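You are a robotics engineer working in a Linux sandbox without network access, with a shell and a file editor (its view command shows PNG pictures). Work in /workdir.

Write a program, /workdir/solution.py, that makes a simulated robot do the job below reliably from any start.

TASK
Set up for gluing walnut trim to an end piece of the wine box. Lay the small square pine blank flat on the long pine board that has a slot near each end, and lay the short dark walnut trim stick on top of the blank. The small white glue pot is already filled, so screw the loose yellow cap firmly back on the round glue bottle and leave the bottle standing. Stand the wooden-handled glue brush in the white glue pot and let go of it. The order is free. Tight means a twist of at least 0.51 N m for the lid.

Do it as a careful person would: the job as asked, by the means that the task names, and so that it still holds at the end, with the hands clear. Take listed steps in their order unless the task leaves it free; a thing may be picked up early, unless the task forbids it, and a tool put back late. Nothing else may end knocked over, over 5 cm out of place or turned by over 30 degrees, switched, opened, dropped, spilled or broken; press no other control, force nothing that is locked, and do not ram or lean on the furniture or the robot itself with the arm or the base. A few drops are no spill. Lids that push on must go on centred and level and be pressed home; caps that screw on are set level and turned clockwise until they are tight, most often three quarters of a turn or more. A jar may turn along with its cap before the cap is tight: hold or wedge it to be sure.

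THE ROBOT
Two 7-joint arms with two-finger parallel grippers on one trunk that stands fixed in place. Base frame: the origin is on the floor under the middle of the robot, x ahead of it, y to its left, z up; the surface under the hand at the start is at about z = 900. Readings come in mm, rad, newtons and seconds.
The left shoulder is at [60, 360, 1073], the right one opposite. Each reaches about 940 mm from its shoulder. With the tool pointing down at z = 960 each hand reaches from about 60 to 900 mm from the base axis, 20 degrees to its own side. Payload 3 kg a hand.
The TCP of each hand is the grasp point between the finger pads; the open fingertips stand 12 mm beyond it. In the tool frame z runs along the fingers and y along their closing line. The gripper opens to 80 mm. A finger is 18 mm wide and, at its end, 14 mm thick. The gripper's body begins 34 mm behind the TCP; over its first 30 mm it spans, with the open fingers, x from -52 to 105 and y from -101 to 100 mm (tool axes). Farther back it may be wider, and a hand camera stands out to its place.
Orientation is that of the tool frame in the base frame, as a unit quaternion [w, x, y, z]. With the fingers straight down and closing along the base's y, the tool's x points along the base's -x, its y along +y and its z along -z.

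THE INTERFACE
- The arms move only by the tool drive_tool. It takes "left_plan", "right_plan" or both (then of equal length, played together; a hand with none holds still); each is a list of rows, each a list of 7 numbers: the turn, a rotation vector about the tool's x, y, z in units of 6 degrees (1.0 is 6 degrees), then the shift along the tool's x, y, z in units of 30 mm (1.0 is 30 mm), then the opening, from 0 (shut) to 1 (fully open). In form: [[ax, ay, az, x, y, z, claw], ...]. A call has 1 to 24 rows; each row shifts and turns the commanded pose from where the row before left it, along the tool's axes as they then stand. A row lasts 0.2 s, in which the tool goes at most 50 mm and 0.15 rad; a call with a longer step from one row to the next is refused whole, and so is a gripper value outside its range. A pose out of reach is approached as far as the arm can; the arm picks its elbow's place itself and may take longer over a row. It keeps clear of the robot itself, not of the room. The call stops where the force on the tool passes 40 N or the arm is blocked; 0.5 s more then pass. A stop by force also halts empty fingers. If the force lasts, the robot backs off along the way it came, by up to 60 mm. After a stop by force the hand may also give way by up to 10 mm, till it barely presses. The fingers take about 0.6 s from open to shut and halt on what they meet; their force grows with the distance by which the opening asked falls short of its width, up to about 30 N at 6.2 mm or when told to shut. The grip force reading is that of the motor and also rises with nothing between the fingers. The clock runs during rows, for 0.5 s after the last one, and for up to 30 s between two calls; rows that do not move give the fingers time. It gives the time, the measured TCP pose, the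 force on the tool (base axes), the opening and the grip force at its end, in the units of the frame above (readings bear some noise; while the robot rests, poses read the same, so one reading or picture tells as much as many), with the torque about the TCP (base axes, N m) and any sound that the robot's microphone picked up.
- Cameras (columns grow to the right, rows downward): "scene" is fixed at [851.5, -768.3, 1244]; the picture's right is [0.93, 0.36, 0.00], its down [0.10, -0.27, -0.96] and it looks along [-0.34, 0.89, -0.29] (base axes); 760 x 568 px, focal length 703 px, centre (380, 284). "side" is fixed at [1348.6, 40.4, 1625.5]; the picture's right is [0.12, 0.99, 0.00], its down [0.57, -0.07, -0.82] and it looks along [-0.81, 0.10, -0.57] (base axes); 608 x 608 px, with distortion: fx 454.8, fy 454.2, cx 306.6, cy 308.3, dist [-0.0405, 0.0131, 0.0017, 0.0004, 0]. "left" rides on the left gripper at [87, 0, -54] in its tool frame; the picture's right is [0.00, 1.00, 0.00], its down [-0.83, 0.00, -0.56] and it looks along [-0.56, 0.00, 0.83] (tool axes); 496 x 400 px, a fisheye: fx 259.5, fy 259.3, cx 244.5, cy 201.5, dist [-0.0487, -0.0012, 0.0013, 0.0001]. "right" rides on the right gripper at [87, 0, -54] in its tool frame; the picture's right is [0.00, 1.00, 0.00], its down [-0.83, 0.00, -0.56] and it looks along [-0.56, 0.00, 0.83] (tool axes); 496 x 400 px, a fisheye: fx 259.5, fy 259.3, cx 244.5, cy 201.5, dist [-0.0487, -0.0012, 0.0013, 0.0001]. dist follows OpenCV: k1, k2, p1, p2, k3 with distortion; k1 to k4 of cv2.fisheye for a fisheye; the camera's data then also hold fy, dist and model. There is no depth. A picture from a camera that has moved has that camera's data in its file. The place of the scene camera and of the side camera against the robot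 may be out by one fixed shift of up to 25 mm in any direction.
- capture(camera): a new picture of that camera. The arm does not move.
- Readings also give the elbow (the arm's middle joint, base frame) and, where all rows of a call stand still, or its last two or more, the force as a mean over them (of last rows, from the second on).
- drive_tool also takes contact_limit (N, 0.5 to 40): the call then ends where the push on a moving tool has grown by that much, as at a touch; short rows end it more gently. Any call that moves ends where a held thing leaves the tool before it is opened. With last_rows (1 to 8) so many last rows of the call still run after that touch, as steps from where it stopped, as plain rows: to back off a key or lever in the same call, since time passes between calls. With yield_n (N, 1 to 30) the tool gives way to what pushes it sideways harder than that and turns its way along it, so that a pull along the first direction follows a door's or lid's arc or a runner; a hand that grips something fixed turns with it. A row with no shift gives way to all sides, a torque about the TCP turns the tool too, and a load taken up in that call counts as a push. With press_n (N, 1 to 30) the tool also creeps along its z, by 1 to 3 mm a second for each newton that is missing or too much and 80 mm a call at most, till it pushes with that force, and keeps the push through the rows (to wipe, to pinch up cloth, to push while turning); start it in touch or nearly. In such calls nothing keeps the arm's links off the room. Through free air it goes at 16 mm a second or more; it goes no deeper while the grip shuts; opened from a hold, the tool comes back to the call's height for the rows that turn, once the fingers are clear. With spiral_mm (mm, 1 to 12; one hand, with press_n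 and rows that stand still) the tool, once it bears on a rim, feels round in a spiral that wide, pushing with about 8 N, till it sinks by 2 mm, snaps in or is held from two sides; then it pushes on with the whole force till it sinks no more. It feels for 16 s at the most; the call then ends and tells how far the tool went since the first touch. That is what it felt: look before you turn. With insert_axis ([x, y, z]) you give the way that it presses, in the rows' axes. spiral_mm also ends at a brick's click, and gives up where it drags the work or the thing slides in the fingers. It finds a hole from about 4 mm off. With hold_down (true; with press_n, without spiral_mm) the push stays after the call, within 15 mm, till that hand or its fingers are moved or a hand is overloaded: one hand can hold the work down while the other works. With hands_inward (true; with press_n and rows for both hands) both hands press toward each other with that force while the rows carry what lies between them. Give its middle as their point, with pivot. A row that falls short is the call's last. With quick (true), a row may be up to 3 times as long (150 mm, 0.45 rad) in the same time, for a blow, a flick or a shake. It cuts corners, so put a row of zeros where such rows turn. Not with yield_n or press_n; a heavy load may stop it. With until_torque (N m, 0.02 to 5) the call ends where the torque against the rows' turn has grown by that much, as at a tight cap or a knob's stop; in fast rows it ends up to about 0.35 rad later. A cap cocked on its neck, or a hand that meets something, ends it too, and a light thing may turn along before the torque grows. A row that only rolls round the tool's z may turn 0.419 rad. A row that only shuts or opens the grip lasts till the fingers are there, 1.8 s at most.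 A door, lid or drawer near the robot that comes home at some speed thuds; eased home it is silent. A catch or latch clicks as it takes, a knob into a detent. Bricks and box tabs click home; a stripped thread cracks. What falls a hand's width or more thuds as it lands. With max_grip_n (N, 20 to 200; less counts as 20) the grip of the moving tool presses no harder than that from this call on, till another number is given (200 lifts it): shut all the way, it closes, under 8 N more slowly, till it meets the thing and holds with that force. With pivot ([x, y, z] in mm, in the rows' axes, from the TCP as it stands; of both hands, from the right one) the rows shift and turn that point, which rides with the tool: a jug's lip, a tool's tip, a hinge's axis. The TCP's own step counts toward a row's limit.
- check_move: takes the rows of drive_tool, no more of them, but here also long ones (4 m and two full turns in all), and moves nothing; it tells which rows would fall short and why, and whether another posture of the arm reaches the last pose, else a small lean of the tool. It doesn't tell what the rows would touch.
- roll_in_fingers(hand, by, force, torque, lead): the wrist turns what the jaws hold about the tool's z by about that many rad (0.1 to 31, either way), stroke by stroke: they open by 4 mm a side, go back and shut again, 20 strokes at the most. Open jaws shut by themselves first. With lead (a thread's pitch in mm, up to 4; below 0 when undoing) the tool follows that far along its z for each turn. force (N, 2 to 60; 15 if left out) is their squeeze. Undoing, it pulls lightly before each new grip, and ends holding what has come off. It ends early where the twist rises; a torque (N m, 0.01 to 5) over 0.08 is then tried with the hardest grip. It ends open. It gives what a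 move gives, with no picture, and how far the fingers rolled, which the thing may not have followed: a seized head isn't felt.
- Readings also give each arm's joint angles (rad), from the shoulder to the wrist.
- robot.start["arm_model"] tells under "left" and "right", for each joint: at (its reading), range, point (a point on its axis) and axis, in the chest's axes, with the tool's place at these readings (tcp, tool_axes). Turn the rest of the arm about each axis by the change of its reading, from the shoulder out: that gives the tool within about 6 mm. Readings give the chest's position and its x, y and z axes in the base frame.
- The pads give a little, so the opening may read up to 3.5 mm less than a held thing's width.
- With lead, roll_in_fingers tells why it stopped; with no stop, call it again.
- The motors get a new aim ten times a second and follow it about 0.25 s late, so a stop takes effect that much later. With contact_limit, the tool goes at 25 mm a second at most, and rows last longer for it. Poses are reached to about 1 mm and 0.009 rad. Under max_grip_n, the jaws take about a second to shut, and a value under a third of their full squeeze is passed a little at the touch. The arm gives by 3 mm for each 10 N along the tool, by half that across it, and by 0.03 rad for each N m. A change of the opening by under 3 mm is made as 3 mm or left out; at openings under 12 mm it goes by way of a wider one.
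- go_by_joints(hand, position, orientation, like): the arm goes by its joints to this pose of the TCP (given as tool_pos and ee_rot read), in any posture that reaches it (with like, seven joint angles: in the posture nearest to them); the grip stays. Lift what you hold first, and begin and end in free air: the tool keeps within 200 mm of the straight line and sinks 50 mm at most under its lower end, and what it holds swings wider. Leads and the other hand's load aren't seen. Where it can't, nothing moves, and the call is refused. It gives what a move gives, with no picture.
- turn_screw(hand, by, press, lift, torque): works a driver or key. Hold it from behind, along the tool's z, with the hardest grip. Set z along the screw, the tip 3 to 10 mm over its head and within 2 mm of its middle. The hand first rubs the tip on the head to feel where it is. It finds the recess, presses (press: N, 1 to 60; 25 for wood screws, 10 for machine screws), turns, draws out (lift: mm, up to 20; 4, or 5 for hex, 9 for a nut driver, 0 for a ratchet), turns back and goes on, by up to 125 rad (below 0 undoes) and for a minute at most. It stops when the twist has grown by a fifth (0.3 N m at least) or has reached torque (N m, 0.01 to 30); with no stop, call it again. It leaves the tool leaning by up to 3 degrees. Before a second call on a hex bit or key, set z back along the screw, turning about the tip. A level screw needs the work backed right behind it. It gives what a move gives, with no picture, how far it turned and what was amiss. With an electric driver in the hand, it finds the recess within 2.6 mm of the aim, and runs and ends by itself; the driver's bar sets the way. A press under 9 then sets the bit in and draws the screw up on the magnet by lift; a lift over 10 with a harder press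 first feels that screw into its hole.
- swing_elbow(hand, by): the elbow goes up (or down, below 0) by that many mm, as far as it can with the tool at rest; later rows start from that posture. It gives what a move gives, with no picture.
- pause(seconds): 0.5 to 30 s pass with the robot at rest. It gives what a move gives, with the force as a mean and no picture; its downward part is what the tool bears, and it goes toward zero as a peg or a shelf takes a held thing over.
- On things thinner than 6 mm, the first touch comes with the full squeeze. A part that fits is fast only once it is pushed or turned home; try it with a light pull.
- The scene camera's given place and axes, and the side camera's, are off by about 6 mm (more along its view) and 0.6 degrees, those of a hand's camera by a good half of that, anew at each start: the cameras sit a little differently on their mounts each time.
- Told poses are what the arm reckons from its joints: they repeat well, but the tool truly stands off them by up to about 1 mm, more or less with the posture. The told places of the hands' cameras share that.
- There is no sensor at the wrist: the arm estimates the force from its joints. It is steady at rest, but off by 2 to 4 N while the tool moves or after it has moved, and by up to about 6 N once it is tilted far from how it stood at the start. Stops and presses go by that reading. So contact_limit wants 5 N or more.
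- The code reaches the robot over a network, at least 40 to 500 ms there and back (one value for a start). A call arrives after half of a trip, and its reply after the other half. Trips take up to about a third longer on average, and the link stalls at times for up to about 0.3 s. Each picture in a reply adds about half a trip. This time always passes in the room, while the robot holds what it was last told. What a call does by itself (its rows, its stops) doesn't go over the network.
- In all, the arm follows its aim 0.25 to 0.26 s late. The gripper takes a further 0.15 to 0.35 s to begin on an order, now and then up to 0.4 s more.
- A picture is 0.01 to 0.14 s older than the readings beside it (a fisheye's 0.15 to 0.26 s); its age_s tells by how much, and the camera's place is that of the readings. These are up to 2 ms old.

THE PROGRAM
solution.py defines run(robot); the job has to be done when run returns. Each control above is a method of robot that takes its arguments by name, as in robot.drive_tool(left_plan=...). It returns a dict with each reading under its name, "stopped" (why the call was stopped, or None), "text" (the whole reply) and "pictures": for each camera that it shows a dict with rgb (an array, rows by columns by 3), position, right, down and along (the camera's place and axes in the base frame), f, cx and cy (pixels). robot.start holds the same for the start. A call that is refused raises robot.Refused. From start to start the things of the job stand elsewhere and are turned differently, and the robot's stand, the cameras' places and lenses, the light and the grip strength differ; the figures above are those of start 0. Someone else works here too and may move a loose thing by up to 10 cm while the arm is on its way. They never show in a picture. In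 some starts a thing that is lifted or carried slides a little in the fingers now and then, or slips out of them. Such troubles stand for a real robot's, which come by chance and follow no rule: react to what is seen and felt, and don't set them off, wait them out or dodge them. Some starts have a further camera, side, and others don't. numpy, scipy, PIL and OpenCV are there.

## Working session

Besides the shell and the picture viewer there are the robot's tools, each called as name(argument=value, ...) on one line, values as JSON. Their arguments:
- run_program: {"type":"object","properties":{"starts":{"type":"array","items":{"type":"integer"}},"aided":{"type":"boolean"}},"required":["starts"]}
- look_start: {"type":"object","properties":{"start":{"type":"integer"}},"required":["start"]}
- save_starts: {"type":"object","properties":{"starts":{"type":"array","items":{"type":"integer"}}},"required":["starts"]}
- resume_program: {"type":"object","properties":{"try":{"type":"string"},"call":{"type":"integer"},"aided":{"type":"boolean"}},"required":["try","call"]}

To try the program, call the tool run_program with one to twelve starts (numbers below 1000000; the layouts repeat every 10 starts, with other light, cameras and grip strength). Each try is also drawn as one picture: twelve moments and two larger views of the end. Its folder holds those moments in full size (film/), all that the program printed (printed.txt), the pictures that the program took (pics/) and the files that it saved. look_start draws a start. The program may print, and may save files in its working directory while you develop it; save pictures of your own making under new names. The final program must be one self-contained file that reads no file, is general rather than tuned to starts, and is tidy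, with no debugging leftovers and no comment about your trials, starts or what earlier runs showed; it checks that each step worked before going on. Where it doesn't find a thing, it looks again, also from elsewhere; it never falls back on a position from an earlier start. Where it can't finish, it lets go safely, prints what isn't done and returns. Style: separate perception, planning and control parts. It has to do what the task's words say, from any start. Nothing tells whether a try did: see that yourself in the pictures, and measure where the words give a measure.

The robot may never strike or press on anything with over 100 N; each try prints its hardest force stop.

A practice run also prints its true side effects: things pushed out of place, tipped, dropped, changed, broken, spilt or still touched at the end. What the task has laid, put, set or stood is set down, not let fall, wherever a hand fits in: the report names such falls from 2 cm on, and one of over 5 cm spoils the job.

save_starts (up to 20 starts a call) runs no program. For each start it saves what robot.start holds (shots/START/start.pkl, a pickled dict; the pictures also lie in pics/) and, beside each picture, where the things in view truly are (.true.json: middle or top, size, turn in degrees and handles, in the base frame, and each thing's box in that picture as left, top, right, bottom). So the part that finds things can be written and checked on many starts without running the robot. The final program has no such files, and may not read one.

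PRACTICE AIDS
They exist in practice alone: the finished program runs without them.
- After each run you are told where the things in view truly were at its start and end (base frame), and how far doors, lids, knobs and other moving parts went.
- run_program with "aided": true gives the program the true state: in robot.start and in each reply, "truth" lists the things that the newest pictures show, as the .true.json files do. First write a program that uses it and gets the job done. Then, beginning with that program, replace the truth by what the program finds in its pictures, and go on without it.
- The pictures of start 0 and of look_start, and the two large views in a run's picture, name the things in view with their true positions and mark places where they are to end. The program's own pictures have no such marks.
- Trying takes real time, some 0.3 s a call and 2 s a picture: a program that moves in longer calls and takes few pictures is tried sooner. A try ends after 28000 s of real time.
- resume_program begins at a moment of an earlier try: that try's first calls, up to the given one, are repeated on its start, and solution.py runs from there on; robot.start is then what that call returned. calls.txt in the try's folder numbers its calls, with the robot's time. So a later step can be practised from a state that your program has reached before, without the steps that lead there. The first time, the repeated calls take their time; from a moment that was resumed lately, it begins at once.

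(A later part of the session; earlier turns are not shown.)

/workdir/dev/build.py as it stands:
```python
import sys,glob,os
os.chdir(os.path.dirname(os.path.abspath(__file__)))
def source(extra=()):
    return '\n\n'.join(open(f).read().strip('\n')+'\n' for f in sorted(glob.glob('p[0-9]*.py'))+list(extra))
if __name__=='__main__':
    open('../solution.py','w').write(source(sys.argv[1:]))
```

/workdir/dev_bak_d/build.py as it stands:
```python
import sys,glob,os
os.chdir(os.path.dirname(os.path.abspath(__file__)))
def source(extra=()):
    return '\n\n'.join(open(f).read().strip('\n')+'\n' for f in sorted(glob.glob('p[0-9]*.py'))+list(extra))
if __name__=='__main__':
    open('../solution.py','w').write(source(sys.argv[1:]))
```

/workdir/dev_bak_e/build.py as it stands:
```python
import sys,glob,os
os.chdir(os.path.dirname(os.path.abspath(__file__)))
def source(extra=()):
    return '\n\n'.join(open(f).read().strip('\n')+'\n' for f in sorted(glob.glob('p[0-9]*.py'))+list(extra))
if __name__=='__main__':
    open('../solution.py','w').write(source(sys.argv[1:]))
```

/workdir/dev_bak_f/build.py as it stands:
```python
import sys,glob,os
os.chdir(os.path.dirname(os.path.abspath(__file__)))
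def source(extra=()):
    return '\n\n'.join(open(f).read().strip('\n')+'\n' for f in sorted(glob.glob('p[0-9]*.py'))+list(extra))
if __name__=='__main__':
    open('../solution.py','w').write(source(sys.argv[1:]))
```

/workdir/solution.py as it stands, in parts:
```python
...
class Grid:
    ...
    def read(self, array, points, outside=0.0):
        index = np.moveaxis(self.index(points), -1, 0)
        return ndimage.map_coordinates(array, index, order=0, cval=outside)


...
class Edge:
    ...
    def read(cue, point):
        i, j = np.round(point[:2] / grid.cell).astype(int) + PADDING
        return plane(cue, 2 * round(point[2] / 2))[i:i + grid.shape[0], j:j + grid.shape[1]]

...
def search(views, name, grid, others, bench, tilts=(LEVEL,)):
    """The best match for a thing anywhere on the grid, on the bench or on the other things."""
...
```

```bash
cd /workdir/dev; python3 build.py; cat > /tmp/unused.py <<'E'
import ast,re,collections
s=open('/workdir/solution.py').read(); t=ast.parse(s)
uses=collections.Counter()
for n in ast.walk(t):
    if isinstance(n,ast.Name) and isinstance(n.ctx,ast.Load): uses[n.id]+=1
    if isinstance(n,ast.Attribute) and isinstance(n.ctx,ast.Load): uses[n.attr]+=1
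for n in ast.walk(t):
    names=[]
    if isinstance(n,(ast.FunctionDef,ast.ClassDef)): names=[n.name]
    if isinstance(n,(ast.Import,ast.ImportFrom)): names=[(a.asname or a.name) for a in n.names]
    if isinstance(n,ast.Name) and isinstance(n.ctx,ast.Store): names=[n.id]
    if isinstance(n,ast.Attribute) and isinstance(n.ctx,ast.Store): names=[n.attr]
    for x in names:
        if not uses[x] and not x.startswith('__') and x not in('_','run'): print('unused',x,n.lineno)
for f in ast.walk(t):
    if isinstance(f,ast.FunctionDef):
        loaded={n.id for n in ast.walk(f) if isinstance(n,ast.Name) and isinstance(n.ctx,ast.Load)}
        for a in f.args.args:
            if a.arg not in loaded and a.arg!='self': print('unused arg',f.name,a.arg)
        for n in ast.walk(f):
            if isinstance(n,ast.Name) and isinstance(n.ctx,ast.Store) and n.id not in loaded and n.id!='_': print('unused local',f.name,n.id)
print(len(s.splitlines()),'lines; longest',max(map(len,s.splitlines())), [l for l in s.splitlines() if re.search(r'open\(|pickle|truth|start \d|trial',l)])
E
python3 /tmp/unused.py; cat /tmp/f.py | head -40
```

```text
2340 lines; longest 141 ['        trial = offsets(numbers)', '            pose = view.told @ trial[view.hand]', '    def ease_open(self, hand):', '        self.rig.ease_open(hand)']
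import sys; sys.path.insert(0,'/workdir/dev')
from fj import *
def test(J):
    W=J.ways
    def T(what,f):
        t=time.time()
        try: r=f()
        except Trouble as e: r='TROUBLE '+str(e)
        print(' ',what,r,'%.0fs'%(time.time()-t),flush=True)
    def cap():
        home=J.things['bottle']
        J.make_room(J.bottle_handy,("bottle",)); J.make_room(lambda: J.holdings(W.cappings),("cap",))
        h=J.holdings(W.cappings)[0]; links,hand=np.split(J.planner.body(h.hand,h.postures['grip']),[-6])
        with J.space.supposing(holder=Balls(hand)): c=J.best(W.cappings(other(h.hand)),{h.hand:links})
        J.things.pop('cap'); J.things['bottle']=replace(home,name='capped bottle')
        return d(h)+' | '+d(c)
    def blank():
        s=''
        if not J.best(W.blank_layings()):
            p=J.make_room(partial(J.edge_place,"blank",W.blank_takings,W.blank_layings,W.blank_drags),("trim","cap","brush","bottle")); s=f'{p.foot} '+d(J.best(W.blank_drags(p)))+' | '; J.things['blank']=p
        s+=d(J.best(W.blank_layings())); J.things['blank']=Thing('blank',J.things['board'].top,J.things['board'].yaw); return s
    def trim():
        p=J.make_room(lambda: J.best(W.trim_layings()),("trim","bottle")); J.things['trim']=Thing('trim',J.things['blank'].top,J.things['board'].yaw); return d(p)
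    def brush():
        t=time.time(); holds={(plan.hand,*plan.draft.args[:2]) for plan in J.feasible(W.brush_plantings())}; print('   holds',len(holds),'%.0fs'%(time.time()-t))
        J.carry_to_edge("brush",partial(W.brush_takings,sorted(holds)),W.brush_standings); return d(J.best(W.brush_standings()))
    def flip():
        home=J.things['cap']; J.carry_to_edge("cap",W.cap_takings,W.cap_flippings); r=d(J.best(W.cap_flippings())); J.things['cap']=home; return r
    if os.environ.get('FLIP'): T('flip',flip); return
    if os.environ.get('BRUSH'):
        J.things.pop('cap'); J.things['bottle']=replace(J.things['bottle'],name='capped bottle'); J.things['blank']=Thing('blank',J.things['board'].top,J.things['board'].yaw); J.things['trim']=Thing('trim',J.things['blank'].top,J.things['board'].yaw)
        T('brush',brush); return
    for f in ([cap,blank,trim,brush] if J.bottle_handy() else [blank,trim,cap,brush]): T(f.__name__,f)
if __name__=='__main__':
  for a in sys.argv[1:]:
    print('==',a); test(layout(int(a)) if len(a)==1 else from_run(a))
```

```bash
cd /workdir/dev; sed -i 's/trial = offsets(numbers)/mount = offsets(numbers)/; s/view.told @ trial\[view.hand\]/view.told @ mount[view.hand]/' p1_view.py; python3 build.py; python3 /tmp/unused.py; (OMP_NUM_THREADS=1 timeout 400 python3 /tmp/f.py 027_start51 2>&1 | cut -c1-150) & (OMP_NUM_THREADS=1 timeout 400 python3 /tmp/f.py 027_start62 2>&1 | cut -c1-150); wait; cp ../solution.py ../solution_046.py; rm -rf ../dev_bak_g; cp -r ../dev ../dev_bak_g
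```

```text
2340 lines; longest 141 ['    def ease_open(self, hand):', '        self.rig.ease_open(hand)']
== 027_start51
  cap left c4.6 270 87 | right c2.6 (210, 0, 60, 0) 210 16s
  blank [ 238.2 -185.   900. ] left c0.6  225 12 | left c3.1 180 -90 3 76s
  trim right c4.0  (180, 0, 19.0, 0)  4s
   holds 16 0s
   moved brush [250.9 131.5 900. ] right c0.5  (0, 0, 36.0, 0) 
  brush left c4.4 45 -90 -60 50 -180 20s
== 027_start62
   moved trim [515. 290. 900.] right c0.5  (0, 0, 34.0, 0) 
  blank [392.6 298.1 900. ] left c2.8  390 12 | left c2.4 0 90 3 50 0 125s
  trim left c1.0  (180, 0, 34.0, 0)  50 0 1s
   moved bottle [495. 290. 900.] left c1.5  (60, 18, 60, 0) 
  cap right c1.6 30 78 | left c0.8 (60, 0, 60, 0) 60 16s
   holds 10 1s
   moved brush [-96.7 804.8 900. ] left c0.5  (0, 0, 36.0, 0) 
  brush left c1.7 0 90 45 14 -130 34s
```

run_program(starts=[210,211,212,213,214,215,216,217,218,219])

```text
start 210: the program ran to its end; ended at 1431 s after 676 calls; force stops 0; side effects: none; picture: runs/046_start210/film.png
truly, at the start (base frame, mm): square pine blank middle [559.0, -42.0, 909.0], turned -20.0 degrees; pine board face top [781.0, -35.0, 918.0], turned 57.0 degrees; short walnut trim middle [670.0, -288.0, 905.0], turned 34.0 degrees; round glue bottle middle [518.0, 108.0, 984.0], turned -6.0 degrees; glue brush middle [499.0, 424.0, 905.0], turned 88.0 degrees; glue pot top [748.0, 516.0, 904.0], turned 82.0 degrees; lid middle [650.0, 238.0, 910.0], turned -90.0 degrees; slotted pine board middle [781.0, -35.0, 909.0], turned 57.0 degrees; beech joining wafer middle [777.0, -276.0, 906.0], turned -87.0 degrees; beech joining wafer middle [805.0, -276.0, 906.0], turned -92.0 degrees; beech joining wafer middle [777.0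, -338.0, 906.0], turned -94.0 degrees; shallow steel tray middle [805.0, -307.0, 907.0], turned -90.0 degrees; beech joining wafer middle [833.0, -276.0, 906.0], turned -86.0 degrees; beech joining wafer middle [805.0, -338.0, 906.0], turned -85.0 degrees; sanding block middle [810.0, 403.0, 915.0], turned 0.0 degrees
truly, at the end (base frame, mm): square pine blank middle [784.0, -39.0, 927.0], turned -33.0 degrees; pine board face top [781.0, -35.0, 918.0], turned 57.0 degrees; short walnut trim middle [783.0, -40.0, 941.0], turned 57.0 degrees; round glue bottle middle [517.0, 110.0, 984.0], turned -9.0 degrees; glue brush middle [747.0, 517.0, 984.0], turned 166.0 degrees; glue pot top [748.0, 516.0, 904.0], turned 82.0 degrees; black stand middle [3120.0, -1841.0, 457.0], turned -90.0 degrees; glue pot middle [748.0, 516.0, 920.0], turned 82.0 degrees; sanding disc middle [953.0, 540.0, 1025.0], turned to 0.0 degrees (shut 0.0, open 360.0); sanding block middle [810.0, 403.0, 915.0], turned 0.0 degrees; sander switch middle [1025.0, 457.0, 988.0], turned to -22.0 degrees (shut -22.0, open 22.0); tape measure middle [980.0, 270.0, 933.0], turned -20.0 degrees
truly, parts that move: sliding box lid slides from 0 (shut) to 330 (open) mm: 0 at the start, 0 to 0 on the way, 0 at the end; sanding disc turns from 0 (shut) to 360 (open) degrees: 0 at the start, 0 to 0 on the way, 0 at the end; sander switch turns from -22 (shut) to 22 (open) degrees: -22 at the start, -22 to -22 on the way, -22 at the end
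While standing the brush in the pot: the brush is not where it was.

start 211: the program ran to its end; ended at 1658 s after 945 calls; force stops 0; side effects: none; picture: runs/046_start211/film.png
truly, at the start (base frame, mm): square pine blank middle [281.0, -214.0, 909.0], turned -7.0 degrees; pine board face top [480.0, -312.0, 918.0], turned -90.0 degrees; short walnut trim middle [403.0, -412.0, 905.0], turned 87.0 degrees; round glue bottle middle [449.0, 71.0, 984.0], turned -163.0 degrees; glue brush middle [346.0, 291.0, 905.0], turned 89.0 degrees; glue pot top [778.0, 21.0, 904.0], turned -145.0 degrees; black stand middle [2870.0, -2191.0, 457.0], turned -90.0 degrees; sanding disc middle [703.0, 190.0, 1025.0], turned to 0.0 degrees (shut 0.0, open 360.0); slotted pine board middle [480.0, -312.0, 909.0], turned -90.0 degrees; sanding block middle [560.0, 143.0, 915.0], turned 0.0 degrees; sliding box lid middle [745.0, -363.0, 1000.0], slid to 0.0 (shut 0.0, open 330.0); sander switch middle [775.0, 107.0, 988.0], turned to -22.0 degrees (shut -22.0, open 22.0); lid middle [400.0, -22.0, 910.0], turned -90.0 degrees; pine wine box middle [745.0, -350.0, 956.0], turned -90.0 degrees; beech joining wafer middle [527.0, -536.0, 906.0], turned -87.0 degrees
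truly, at the end (base frame, mm): square pine blank middle [484.0, -312.0, 927.0], turned 0.0 degrees; pine board face top [480.0, -312.0, 918.0], turned -90.0 degrees; short walnut trim middle [484.0, -312.0, 941.0], turned 180.0 degrees; round glue bottle middle [449.0, 71.0, 984.0], turned -164.0 degrees; glue brush middle [778.0, 21.0, 985.0], turned -8.0 degrees; glue pot top [778.0, 21.0, 904.0], turned -145.0 degrees; tape measure middle [730.0, -80.0, 933.0], turned -20.0 degrees; wine bottle middle [900.0, -70.0, 1050.0], turned -80.0 degrees; sander switch middle [775.0, 107.0, 988.0], turned to -22.0 degrees (shut -22.0, open 22.0); glue pot middle [778.0, 21.0, 920.0], turned -145.0 degrees; sliding box lid middle [745.0, -363.0, 1000.0], slid to 0.0 (shut 0.0, open 330.0); pine wine box middle [745.0, -350.0, 956.0], turned -90.0 degrees; sanding disc middle [703.0, 190.0, 1025.0], turned to 0.0 degrees (shut 0.0, open 360.0); lid middle [449.0, 71.0, 1062.0], turned 18.0 degrees; sanding block middle [560.0, 143.0, 915.0], turned 0.0 degrees; slotted pine board middle [480.0, -312.0, 909.0], turned -90.0 degrees
truly, parts that move: sanding disc turns from 0 (shut) to 360 (open) degrees: 0 at the start, 0 to 0 on the way, 0 at the end; sliding box lid slides from 0 (shut) to 330 (open) mm: 0 at the start, 0 to 0 on the way, 0 at the end; sander switch turns from -22 (shut) to 22 (open) degrees: -22 at the start, -22 to -22 on the way, -22 at the end
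While laying the blank on the board: the blank is not where it was.
While laying the trim on the blank: the blank is not where it was.
While laying the trim on the blank: the blank is not where it was.
While laying the trim on the blank: the blank is not where it was.
While laying the trim on the blank: the blank is not where it was.

start 212: the program ran to its end; ended at 704 s after 372 calls; force stops 0; side effects: glue bottle is still touched; picture: runs/046_start212/film.png
truly, at the start (base frame, mm): square pine blank middle [314.0, 429.0, 909.0], turned 45.0 degrees; pine board face top [501.0, 622.0, 918.0], turned 155.0 degrees; short walnut trim middle [437.0, 334.0, 905.0], turned -59.0 degrees; round glue bottle middle [124.0, 584.0, 984.0], turned -134.0 degrees; glue brush middle [86.0, 817.0, 905.0], turned 113.0 degrees; glue pot top [362.0, 895.0, 904.0], turned 124.0 degrees; black stand middle [3508.0, 905.0, 457.0], turned -45.0 degrees
truly, at the end (base frame, mm): square pine blank middle [500.0, 621.0, 927.0], turned 155.0 degrees; pine board face top [501.0, 622.0, 918.0], turned 155.0 degrees; short walnut trim middle [499.0, 618.0, 941.0], turned -115.0 degrees; round glue bottle middle [123.0, 583.0, 985.0], turned -135.0 degrees; glue brush middle [86.0, 817.0, 905.0], turned 113.0 degrees; glue pot top [362.0, 895.0, 904.0], turned 124.0 degrees; lid middle [228.0, 692.0, 910.0], turned -45.0 degrees; sanding block middle [224.0, 921.0, 915.0], turned 45.0 degrees; slotted pine board middle [501.0, 622.0, 909.0], turned 155.0 degrees; glue pot middle [362.0, 895.0, 920.0], turned 124.0 degrees
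truly, parts that move: sliding box lid slides from 0 (shut) to 330 (open) mm: 0 at the start, 0 to 0 on the way, 0 at the end; sanding disc turns from 0 (shut) to 360 (open) degrees: 0 at the start, 0 to 0 on the way, 0 at the end; sander switch turns from -22 (shut) to 22 (open) degrees: -22 at the start, -22 to -22 on the way, -22 at the end
While screwing the cap tight: something is in the way of setting down.
Stopped: a hand cannot be freed.
Not done: screwing the cap tight.
Not done: putting the bottle back.
Not done: standing the brush in the pot.

start 213: the program ran to its end; ended at 952 s after 556 calls; force stops 0; side effects: none; picture: runs/046_start213/film.png
truly, at the start (base frame, mm): square pine blank middle [600.0, -40.0, 909.0], turned 2.0 degrees; pine board face top [791.0, 84.0, 918.0], turned -85.0 degrees; short walnut trim middle [604.0, -165.0, 905.0], turned 72.0 degrees; round glue bottle middle [566.0, 95.0, 984.0], turned -54.0 degrees; glue brush middle [707.0, 435.0, 905.0], turned -10.0 degrees; glue pot top [836.0, 331.0, 904.0], turned 149.0 degrees; black stand middle [3170.0, -1791.0, 457.0], turned -90.0 degrees; slotted pine board middle [791.0, 84.0, 909.0], turned -85.0 degrees; beech joining wafer middle [827.0, -214.0, 906.0], turned -87.0 degrees; beech joining wafer middle [855.0, -214.0, 906.0], turned -92.0 degrees
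truly, at the end (base frame, mm): square pine blank middle [792.0, 83.0, 927.0], turned -85.0 degrees; pine board face top [791.0, 84.0, 918.0], turned -85.0 degrees; short walnut trim middle [793.0, 81.0, 941.0], turned 5.0 degrees; round glue bottle middle [566.0, 95.0, 984.0], turned -53.0 degrees; glue brush middle [835.0, 329.0, 985.0], turned 137.0 degrees; glue pot top [836.0, 331.0, 904.0], turned 149.0 degrees; black stand middle [3170.0, -1791.0, 457.0], turned -90.0 degrees; glue pot middle [836.0, 331.0, 920.0], turned 149.0 degrees; sanding block middle [860.0, 465.0, 915.0], turned 0.0 degrees; tape measure middle [1030.0, 320.0, 933.0], turned -20.0 degrees; sanding disc middle [1003.0, 590.0, 1025.0], turned to 0.0 degrees (shut 0.0, open 360.0); sander switch middle [1075.0, 507.0, 988.0], turned to -22.0 degrees (shut -22.0, open 22.0); slotted pine board middle [791.0, 84.0, 909.0], turned -85.0 degrees; lid middle [566.0, 95.0, 1062.0], turned 15.0 degrees; wine bottle middle [1200.0, 330.0, 1050.0], turned -80.0 degrees; sliding box lid middle [1045.0, 37.0, 1000.0], slid to 0.0 (shut 0.0, open 330.0)
truly, parts that move: sliding box lid slides from 0 (shut) to 330 (open) mm: 0 at the start, 0 to 0 on the way, 0 at the end; sanding disc turns from 0 (shut) to 360 (open) degrees: 0 at the start, 0 to 0 on the way, 0 at the end; sander switch turns from -22 (shut) to 22 (open) degrees: -22 at the start, -22 to -22 on the way, -22 at the end

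start 214: the program ran to its end; ended at 1066 s after 600 calls; force stops 0; side effects: none; picture: runs/046_start214/film.png
truly, at the start (base frame, mm): square pine blank middle [498.0, -54.0, 909.0], turned -59.0 degrees; pine board face top [655.0, -40.0, 918.0], turned -88.0 degrees; short walnut trim middle [474.0, -242.0, 905.0], turned -148.0 degrees; round glue bottle middle [626.0, 336.0, 984.0], turned 39.0 degrees; glue brush middle [492.0, 333.0, 905.0], turned -107.0 degrees; glue pot top [753.0, 210.0, 904.0], turned -163.0 degrees; black stand middle [3070.0, -1841.0, 457.0], turned -90.0 degrees; slotted pine board middle [655.0, -40.0, 909.0], turned -88.0 degrees; lid middle [600.0, 226.0, 910.0], turned -90.0 degrees; beech joining wafer middle [727.0, -288.0, 906.0], turned -87.0 degrees; beech joining wafer middle [755.0, -288.0, 906.0], turned -92.0 degrees; beech joining wafer middle [783.0, -288.0, 906.0], turned -86.0 degrees; shallow steel tray middle [755.0, -319.0, 907.0], turned -90.0 degrees; beech joining wafer middle [727.0, -350.0, 906.0], turned -94.0 degrees; beech joining wafer middle [755.0, -350.0, 906.0], turned -85.0 degrees; beech joining wafer middle [783.0, -350.0, 906.0], turned -93.0 degrees
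truly, at the end (base frame, mm): square pine blank middle [656.0, -39.0, 927.0], turned -88.0 degrees; pine board face top [655.0, -40.0, 918.0], turned -88.0 degrees; short walnut trim middle [656.0, -40.0, 941.0], turned -178.0 degrees; round glue bottle middle [625.0, 337.0, 984.0], turned 39.0 degrees; glue brush middle [752.0, 211.0, 985.0], turned -136.0 degrees; glue pot top [753.0, 210.0, 904.0], turned -163.0 degrees; black stand middle [3070.0, -1841.0, 457.0], turned -90.0 degrees; lid middle [625.0, 337.0, 1062.0], turned 6.0 degrees; glue pot middle [753.0, 210.0, 920.0], turned -163.0 degrees; tape measure middle [930.0, 270.0, 933.0], turned -20.0 degrees; sanding block middle [760.0, 391.0, 915.0], turned 0.0 degrees; sliding box lid middle [945.0, -13.0, 1000.0], slid to 0.0 (shut 0.0, open 330.0); pine wine box middle [945.0, 0.0, 956.0], turned -90.0 degrees; sander switch middle [975.0, 457.0, 988.0], turned to -22.0 degrees (shut -22.0, open 22.0); slotted pine board middle [655.0, -40.0, 909.0], turned -88.0 degrees; wine bottle middle [1100.0, 280.0, 1050.0], turned -80.0 degrees
truly, parts that move: sanding disc turns from 0 (shut) to 360 (open) degrees: 0 at the start, 0 to 0 on the way, 0 at the end; sliding box lid slides from 0 (shut) to 330 (open) mm: 0 at the start, 0 to 0 on the way, 0 at the end; sander switch turns from -22 (shut) to 22 (open) degrees: -22 at the start, -22 to -22 on the way, -22 at the end

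start 215: the program ran to its end; ended at 981 s after 580 calls; force stops 0; side effects: none; picture: runs/046_start215/film.png
truly, at the start (base frame, mm): square pine blank middle [568.0, -99.0, 909.0], turned 174.0 degrees; pine board face top [740.0, -134.0, 918.0], turned 110.0 degrees; short walnut trim middle [526.0, -318.0, 905.0], turned -70.0 degrees; round glue bottle middle [533.0, 49.0, 984.0], turned 11.0 degrees; glue brush middle [593.0, 302.0, 905.0], turned 6.0 degrees; glue pot top [760.0, 164.0, 904.0], turned 13.0 degrees; black stand middle [3120.0, -1841.0, 457.0], turned -90.0 degrees; lid middle [650.0, 123.0, 910.0], turned -90.0 degrees; glue pot middle [760.0, 164.0, 920.0], turned 13.0 degrees; sanding block middle [810.0, 288.0, 915.0], turned 0.0 degrees
truly, at the end (base frame, mm): square pine blank middle [743.0, -133.0, 927.0], turned -160.0 degrees; pine board face top [740.0, -134.0, 918.0], turned 110.0 degrees; short walnut trim middle [744.0, -133.0, 941.0], turned -70.0 degrees; round glue bottle middle [533.0, 49.0, 984.0], turned 14.0 degrees; glue brush middle [760.0, 163.0, 985.0], turned 147.0 degrees; glue pot top [760.0, 164.0, 904.0], turned 13.0 degrees; black stand middle [3120.0, -1841.0, 457.0], turned -90.0 degrees; glue pot middle [760.0, 164.0, 920.0], turned 13.0 degrees; sanding block middle [810.0, 288.0, 915.0], turned 0.0 degrees; lid middle [533.0, 49.0, 1062.0], turned 15.0 degrees; tape measure middle [980.0, 270.0, 933.0], turned -20.0 degrees; sliding box lid middle [995.0, -13.0, 1000.0], slid to 0.0 (shut 0.0, open 330.0); pine wine box middle [995.0, 0.0, 956.0], turned -90.0 degrees; slotted pine board middle [740.0, -134.0, 909.0], turned 110.0 degrees; sander switch middle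 [1025.0, 457.0, 988.0], turned to -22.0 degrees (shut -22.0, open 22.0); wine bottle middle [1150.0, 280.0, 1050.0], turned -80.0 degrees
truly, parts that move: sanding disc turns from 0 (shut) to 360 (open) degrees: 0 at the start, 0 to 0 on the way, 0 at the end; sander switch turns from -22 (shut) to 22 (open) degrees: -22 at the start, -22 to -22 on the way, -22 at the end; sliding box lid slides from 0 (shut) to 330 (open) mm: 0 at the start, 0 to 0 on the way, 0 at the end

start 216: the program ran to its end; ended at 1318 s after 741 calls; force stops 0; side effects: none; picture: runs/046_start216/film.png
truly, at the start (base frame, mm): square pine blank middle [525.0, 74.0, 909.0], turned 58.0 degrees; pine board face top [739.0, 35.0, 918.0], turned -90.0 degrees; short walnut trim middle [500.0, -111.0, 905.0], turned -53.0 degrees; round glue bottle middle [574.0, 303.0, 984.0], turned -99.0 degrees; glue brush middle [658.0, 548.0, 905.0], turned 87.0 degrees; glue pot top [761.0, 368.0, 904.0], turned 100.0 degrees; lid middle [650.0, 302.0, 910.0], turned -90.0 degrees; glue pot middle [761.0, 368.0, 920.0], turned 100.0 degrees
truly, at the end (base frame, mm): square pine blank middle [741.0, 33.0, 927.0], turned 89.0 degrees; pine board face top [739.0, 35.0, 918.0], turned -90.0 degrees; short walnut trim middle [742.0, 32.0, 941.0], turned -91.0 degrees; round glue bottle middle [575.0, 302.0, 984.0], turned -103.0 degrees; glue brush middle [761.0, 369.0, 985.0], turned 0.0 degrees; glue pot top [761.0, 368.0, 904.0], turned 100.0 degrees; black stand middle [3120.0, -1791.0, 457.0], turned -90.0 degrees; lid middle [575.0, 302.0, 1062.0], turned 56.0 degrees; glue pot middle [761.0, 368.0, 920.0], turned 100.0 degrees; sanding block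 middle [810.0, 467.0, 915.0], turned 0.0 degrees; tape measure middle [980.0, 320.0, 933.0], turned -20.0 degrees; sanding disc middle [953.0, 590.0, 1025.0], turned to 0.0 degrees (shut 0.0, open 360.0); sander switch middle [1025.0, 507.0, 988.0], turned to -22.0 degrees (shut -22.0, open 22.0); slotted pine board middle [739.0, 35.0, 909.0], turned -90.0 degrees; sliding box lid middle [995.0, 37.0, 1000.0], slid to 0.0 (shut 0.0, open 330.0); wine bottle middle [1150.0, 330.0, 1050.0], turned -80.0 degrees
truly, parts that move: sanding disc turns from 0 (shut) to 360 (open) degrees: 0 at the start, 0 to 0 on the way, 0 at the end; sander switch turns from -22 (shut) to 22 (open) degrees: -22 at the start, -22 to -22 on the way, -22 at the end; sliding box lid slides from 0 (shut) to 330 (open) mm: 0 at the start, 0 to 0 on the way, 0 at the end
While screwing the cap tight: the left hand was stopped: stopped in row 9 (left hand): the held thing left the tool; the commanded pose is now the measured one.

start 217: the program ran to its end; ended at 1254 s after 743 calls; force stops 0; side effects: none; picture: runs/046_start217/film.png
truly, at the start (base frame, mm): square pine blank middle [544.0, -4.0, 909.0], turned -15.0 degrees; pine board face top [781.0, -9.0, 918.0], turned 113.0 degrees; short walnut trim middle [522.0, -118.0, 905.0], turned -167.0 degrees; round glue bottle middle [556.0, 124.0, 984.0], turned -17.0 degrees; glue brush middle [689.0, 435.0, 905.0], turned 122.0 degrees; glue pot top [733.0, 272.0, 904.0], turned -94.0 degrees; black stand middle [3120.0, -1791.0, 457.0], turned -90.0 degrees; slotted pine board middle [781.0, -9.0, 909.0], turned 113.0 degrees; lid middle [650.0, 246.0, 910.0], turned -90.0 degrees; beech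 joining wafer middle [777.0, -268.0, 906.0], turned -87.0 degrees
truly, at the end (base frame, mm): square pine blank middle [785.0, -8.0, 927.0], turned 23.0 degrees; pine board face top [781.0, -9.0, 918.0], turned 113.0 degrees; short walnut trim middle [785.0, -8.0, 941.0], turned -157.0 degrees; round glue bottle middle [556.0, 125.0, 984.0], turned -17.0 degrees; glue brush middle [733.0, 272.0, 985.0], turned 111.0 degrees; glue pot top [733.0, 272.0, 904.0], turned -94.0 degrees; black stand middle [3120.0, -1791.0, 457.0], turned -90.0 degrees; lid middle [556.0, 125.0, 1062.0], turned 16.0 degrees; glue pot middle [733.0, 272.0, 920.0], turned -94.0 degrees; sanding block middle [810.0, 411.0, 915.0], turned 0.0 degrees; tape measure middle [980.0, 320.0, 933.0], turned -20.0 degrees; slotted pine board middle [781.0, -9.0, 909.0], turned 113.0 degrees; sliding box lid middle [995.0, 37.0, 1000.0], slid to 0.0 (shut 0.0, open 330.0); pine wine box middle [995.0, 50.0, 956.0], turned -90.0 degrees; sander switch middle [1025.0, 507.0, 988.0], turned to -22.0 degrees (shut -22.0, open 22.0); wine bottle middle [1150.0, 330.0, 1050.0], turned -80.0 degrees
truly, parts that move: sliding box lid slides from 0 (shut) to 330 (open) mm: 0 at the start, 0 to 0 on the way, 0 at the end; sanding disc turns from 0 (shut) to 360 (open) degrees: 0 at the start, 0 to 0 on the way, 0 at the end; sander switch turns from -22 (shut) to 22 (open) degrees: -22 at the start, -22 to -22 on the way, -22 at the end
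While laying the blank on the board: the blank is not where it was.

start 218: the program ran to its end; ended at 1049 s after 608 calls; force stops 0; side effects: none; picture: runs/046_start218/film.png
truly, at the start (base frame, mm): square pine blank middle [472.0, -192.0, 909.0], turned 100.0 degrees; pine board face top [760.0, -157.0, 918.0], turned 100.0 degrees; short walnut trim middle [601.0, -282.0, 905.0], turned 120.0 degrees; round glue bottle middle [601.0, -62.0, 984.0], turned -69.0 degrees; glue brush middle [494.0, 113.0, 905.0], turned 13.0 degrees; glue pot top [570.0, 238.0, 904.0], turned 14.0 degrees; black stand middle [3070.0, -1891.0, 457.0], turned -90.0 degrees; glue pot middle [570.0, 238.0, 920.0], turned 14.0 degrees; lid middle [634.0, 110.0, 910.0], turned -90.0 degrees; sanding block middle [794.0, 275.0, 915.0], turned 0.0 degrees
truly, at the end (base frame, mm): square pine blank middle [764.0, -156.0, 927.0], turned 99.0 degrees; pine board face top [760.0, -157.0, 918.0], turned 100.0 degrees; short walnut trim middle [764.0, -156.0, 941.0], turned -171.0 degrees; round glue bottle middle [601.0, -61.0, 984.0], turned -75.0 degrees; glue brush middle [571.0, 241.0, 984.0], turned -39.0 degrees; glue pot top [570.0, 238.0, 904.0], turned 14.0 degrees; black stand middle [3070.0, -1891.0, 457.0], turned -90.0 degrees; glue pot middle [570.0, 238.0, 920.0], turned 14.0 degrees; lid middle [601.0, -61.0, 1062.0], turned 10.0 degrees; sanding block middle [794.0, 275.0, 915.0], turned 0.0 degrees; tape measure middle [930.0, 220.0, 933.0], turned -20.0 degrees
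truly, parts that move: sanding disc turns from 0 (shut) to 360 (open) degrees: 0 at the start, 0 to 0 on the way, 0 at the end; sander switch turns from -22 (shut) to 22 (open) degrees: -22 at the start, -22 to -22 on the way, -22 at the end; sliding box lid slides from 0 (shut) to 330 (open) mm: 0 at the start, 0 to 0 on the way, 0 at the end

start 219: the program ran to its end; ended at 975 s after 586 calls; force stops 0; side effects: none; picture: runs/046_start219/film.png
truly, at the start (base frame, mm): square pine blank middle [562.0, -133.0, 909.0], turned -131.0 degrees; pine board face top [730.0, -171.0, 918.0], turned -90.0 degrees; short walnut trim middle [614.0, -311.0, 905.0], turned -35.0 degrees; round glue bottle middle [556.0, 52.0, 984.0], turned 144.0 degrees; glue brush middle [583.0, 371.0, 905.0], turned -30.0 degrees; glue pot top [841.0, -43.0, 904.0], turned 61.0 degrees; lid middle [650.0, 119.0, 910.0], turned -90.0 degrees; sanding block middle [810.0, 284.0, 915.0], turned 0.0 degrees
truly, at the end (base frame, mm): square pine blank middle [730.0, -169.0, 927.0], turned -90.0 degrees; pine board face top [730.0, -171.0, 918.0], turned -90.0 degrees; short walnut trim middle [730.0, -170.0, 941.0], turned 0.0 degrees; round glue bottle middle [557.0, 52.0, 984.0], turned 145.0 degrees; glue brush middle [840.0, -43.0, 984.0], turned -56.0 degrees; glue pot top [841.0, -43.0, 904.0], turned 61.0 degrees; sliding box lid middle [995.0, -13.0, 1000.0], slid to 0.0 (shut 0.0, open 330.0); glue pot middle [841.0, -43.0, 920.0], turned 61.0 degrees; pine wine box middle [995.0, 0.0, 956.0], turned -90.0 degrees; slotted pine board middle [730.0, -171.0, 909.0], turned -90.0 degrees; lid middle [557.0, 52.0, 1062.0], turned 13.0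 degrees; sanding block middle [810.0, 284.0, 915.0], turned 0.0 degrees; tape measure middle [980.0, 270.0, 933.0], turned -20.0 degrees; beech joining wafer middle [833.0, -395.0, 906.0], turned -86.0 degrees; beech joining wafer middle [805.0, -395.0, 906.0], turned -92.0 degrees; beech joining wafer middle [777.0, -395.0, 906.0], turned -87.0 degrees
truly, parts that move: sanding disc turns from 0 (shut) to 360 (open) degrees: 0 at the start, 0 to 0 on the way, 0 at the end; sander switch turns from -22 (shut) to 22 (open) degrees: -22 at the start, -22 to -22 on the way, -22 at the end; sliding box lid slides from 0 (shut) to 330 (open) mm: 0 at the start, 0 to 0 on the way, 0 at the end
```

```bash
cd /workdir; ls; wc -l solution.py dev/*.py
```

```text
__pycache__
crop.py
dev
dev_bak_a
dev_bak_b
dev_bak_c
dev_bak_d
dev_bak_e
dev_bak_f
dev_bak_g
lst.py
mm.py
mont.py
pics
runs
shots
solution.py
solution_028.py
solution_046.py
start0
  2340 solution.py
     6 dev/build.py
    17 dev/cam.py
    20 dev/data.py
   123 dev/dbg.py
    14 dev/diag.py
    19 dev/e1.py
    51 dev/e10.py
    32 dev/e11.py
    23 dev/e2.py
    19 dev/e3.py
    49 dev/e4.py
    29 dev/e5.py
    29 dev/e6.py
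    18 dev/e7.py
    21 dev/e8.py
    13 dev/e9.py
     4 dev/ed.py
    46 dev/ev.py
    24 dev/fj.py
    12 dev/k1.py
    31 dev/kin0.py
    11 dev/lib.py
   117 dev/p0_base.py
   213 dev/p1_view.py
   117 dev/p2_bench.py
   246 dev/p3_things.py
   141 dev/p4_body.py
   275 dev/p5_plan.py
   375 dev/p6_ways.py
   135 dev/p7_rig.py
   301 dev/p8_worker.py
   404 dev/p9_job.py
     8 dev/pr.py
    23 dev/s1.py
    38 dev/s2.py
    31 dev/st.py
     1 dev/v.py
    40 dev/why.py
    57 dev/xl.py
  5473 total
```

```bash
cd /workdir; ls runs | tail -15; ls runs/046_start212; cat runs/046_start212/printed.txt; tail -40 runs/046_start212/calls.txt
```

```text
045_start107
045_start108
045_start109
045_start110
045_start111
046_start210
046_start211
046_start212
046_start213
046_start214
046_start215
046_start216
046_start217
046_start218
046_start219
calls.txt
film
film.png
pics
printed.txt
solution.py
While screwing the cap tight: something is in the way of setting down.
Stopped: a hand cannot be freed.
Not done: screwing the cap tight.
Not done: putting the bottle back.
Not done: standing the brush in the pot.
333 646.2 s drive_tool
334 647.5 s pause
335 647.8 s capture
336 649.1 s drive_tool
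337 650.8 s drive_tool
338 652.5 s drive_tool
339 654.1 s drive_tool
340 655.1 s drive_tool
341 659.4 s drive_tool
342 663.7 s drive_tool
343 664.7 s drive_tool
344 666.5 s drive_tool
345 667.4 s drive_tool
346 669.0 s drive_tool
347 670.0 s drive_tool
348 671.6 s drive_tool
349 672.6 s drive_tool
350 674.3 s drive_tool
351 675.4 s drive_tool
352 677.0 s drive_tool
353 678.1 s drive_tool
354 679.7 s drive_tool
355 680.7 s drive_tool
356 682.2 s drive_tool
357 683.2 s drive_tool
358 684.9 s drive_tool
359 685.9 s drive_tool
360 687.4 s drive_tool
361 688.5 s drive_tool
362 690.1 s drive_tool
363 691.2 s drive_tool
364 692.8 s drive_tool
365 693.9 s drive_tool
366 695.6 s drive_tool
367 696.6 s drive_tool
368 698.2 s drive_tool
369 699.4 s drive_tool
370 701.0 s drive_tool
371 701.9 s drive_tool
372 703.5 s drive_tool
```

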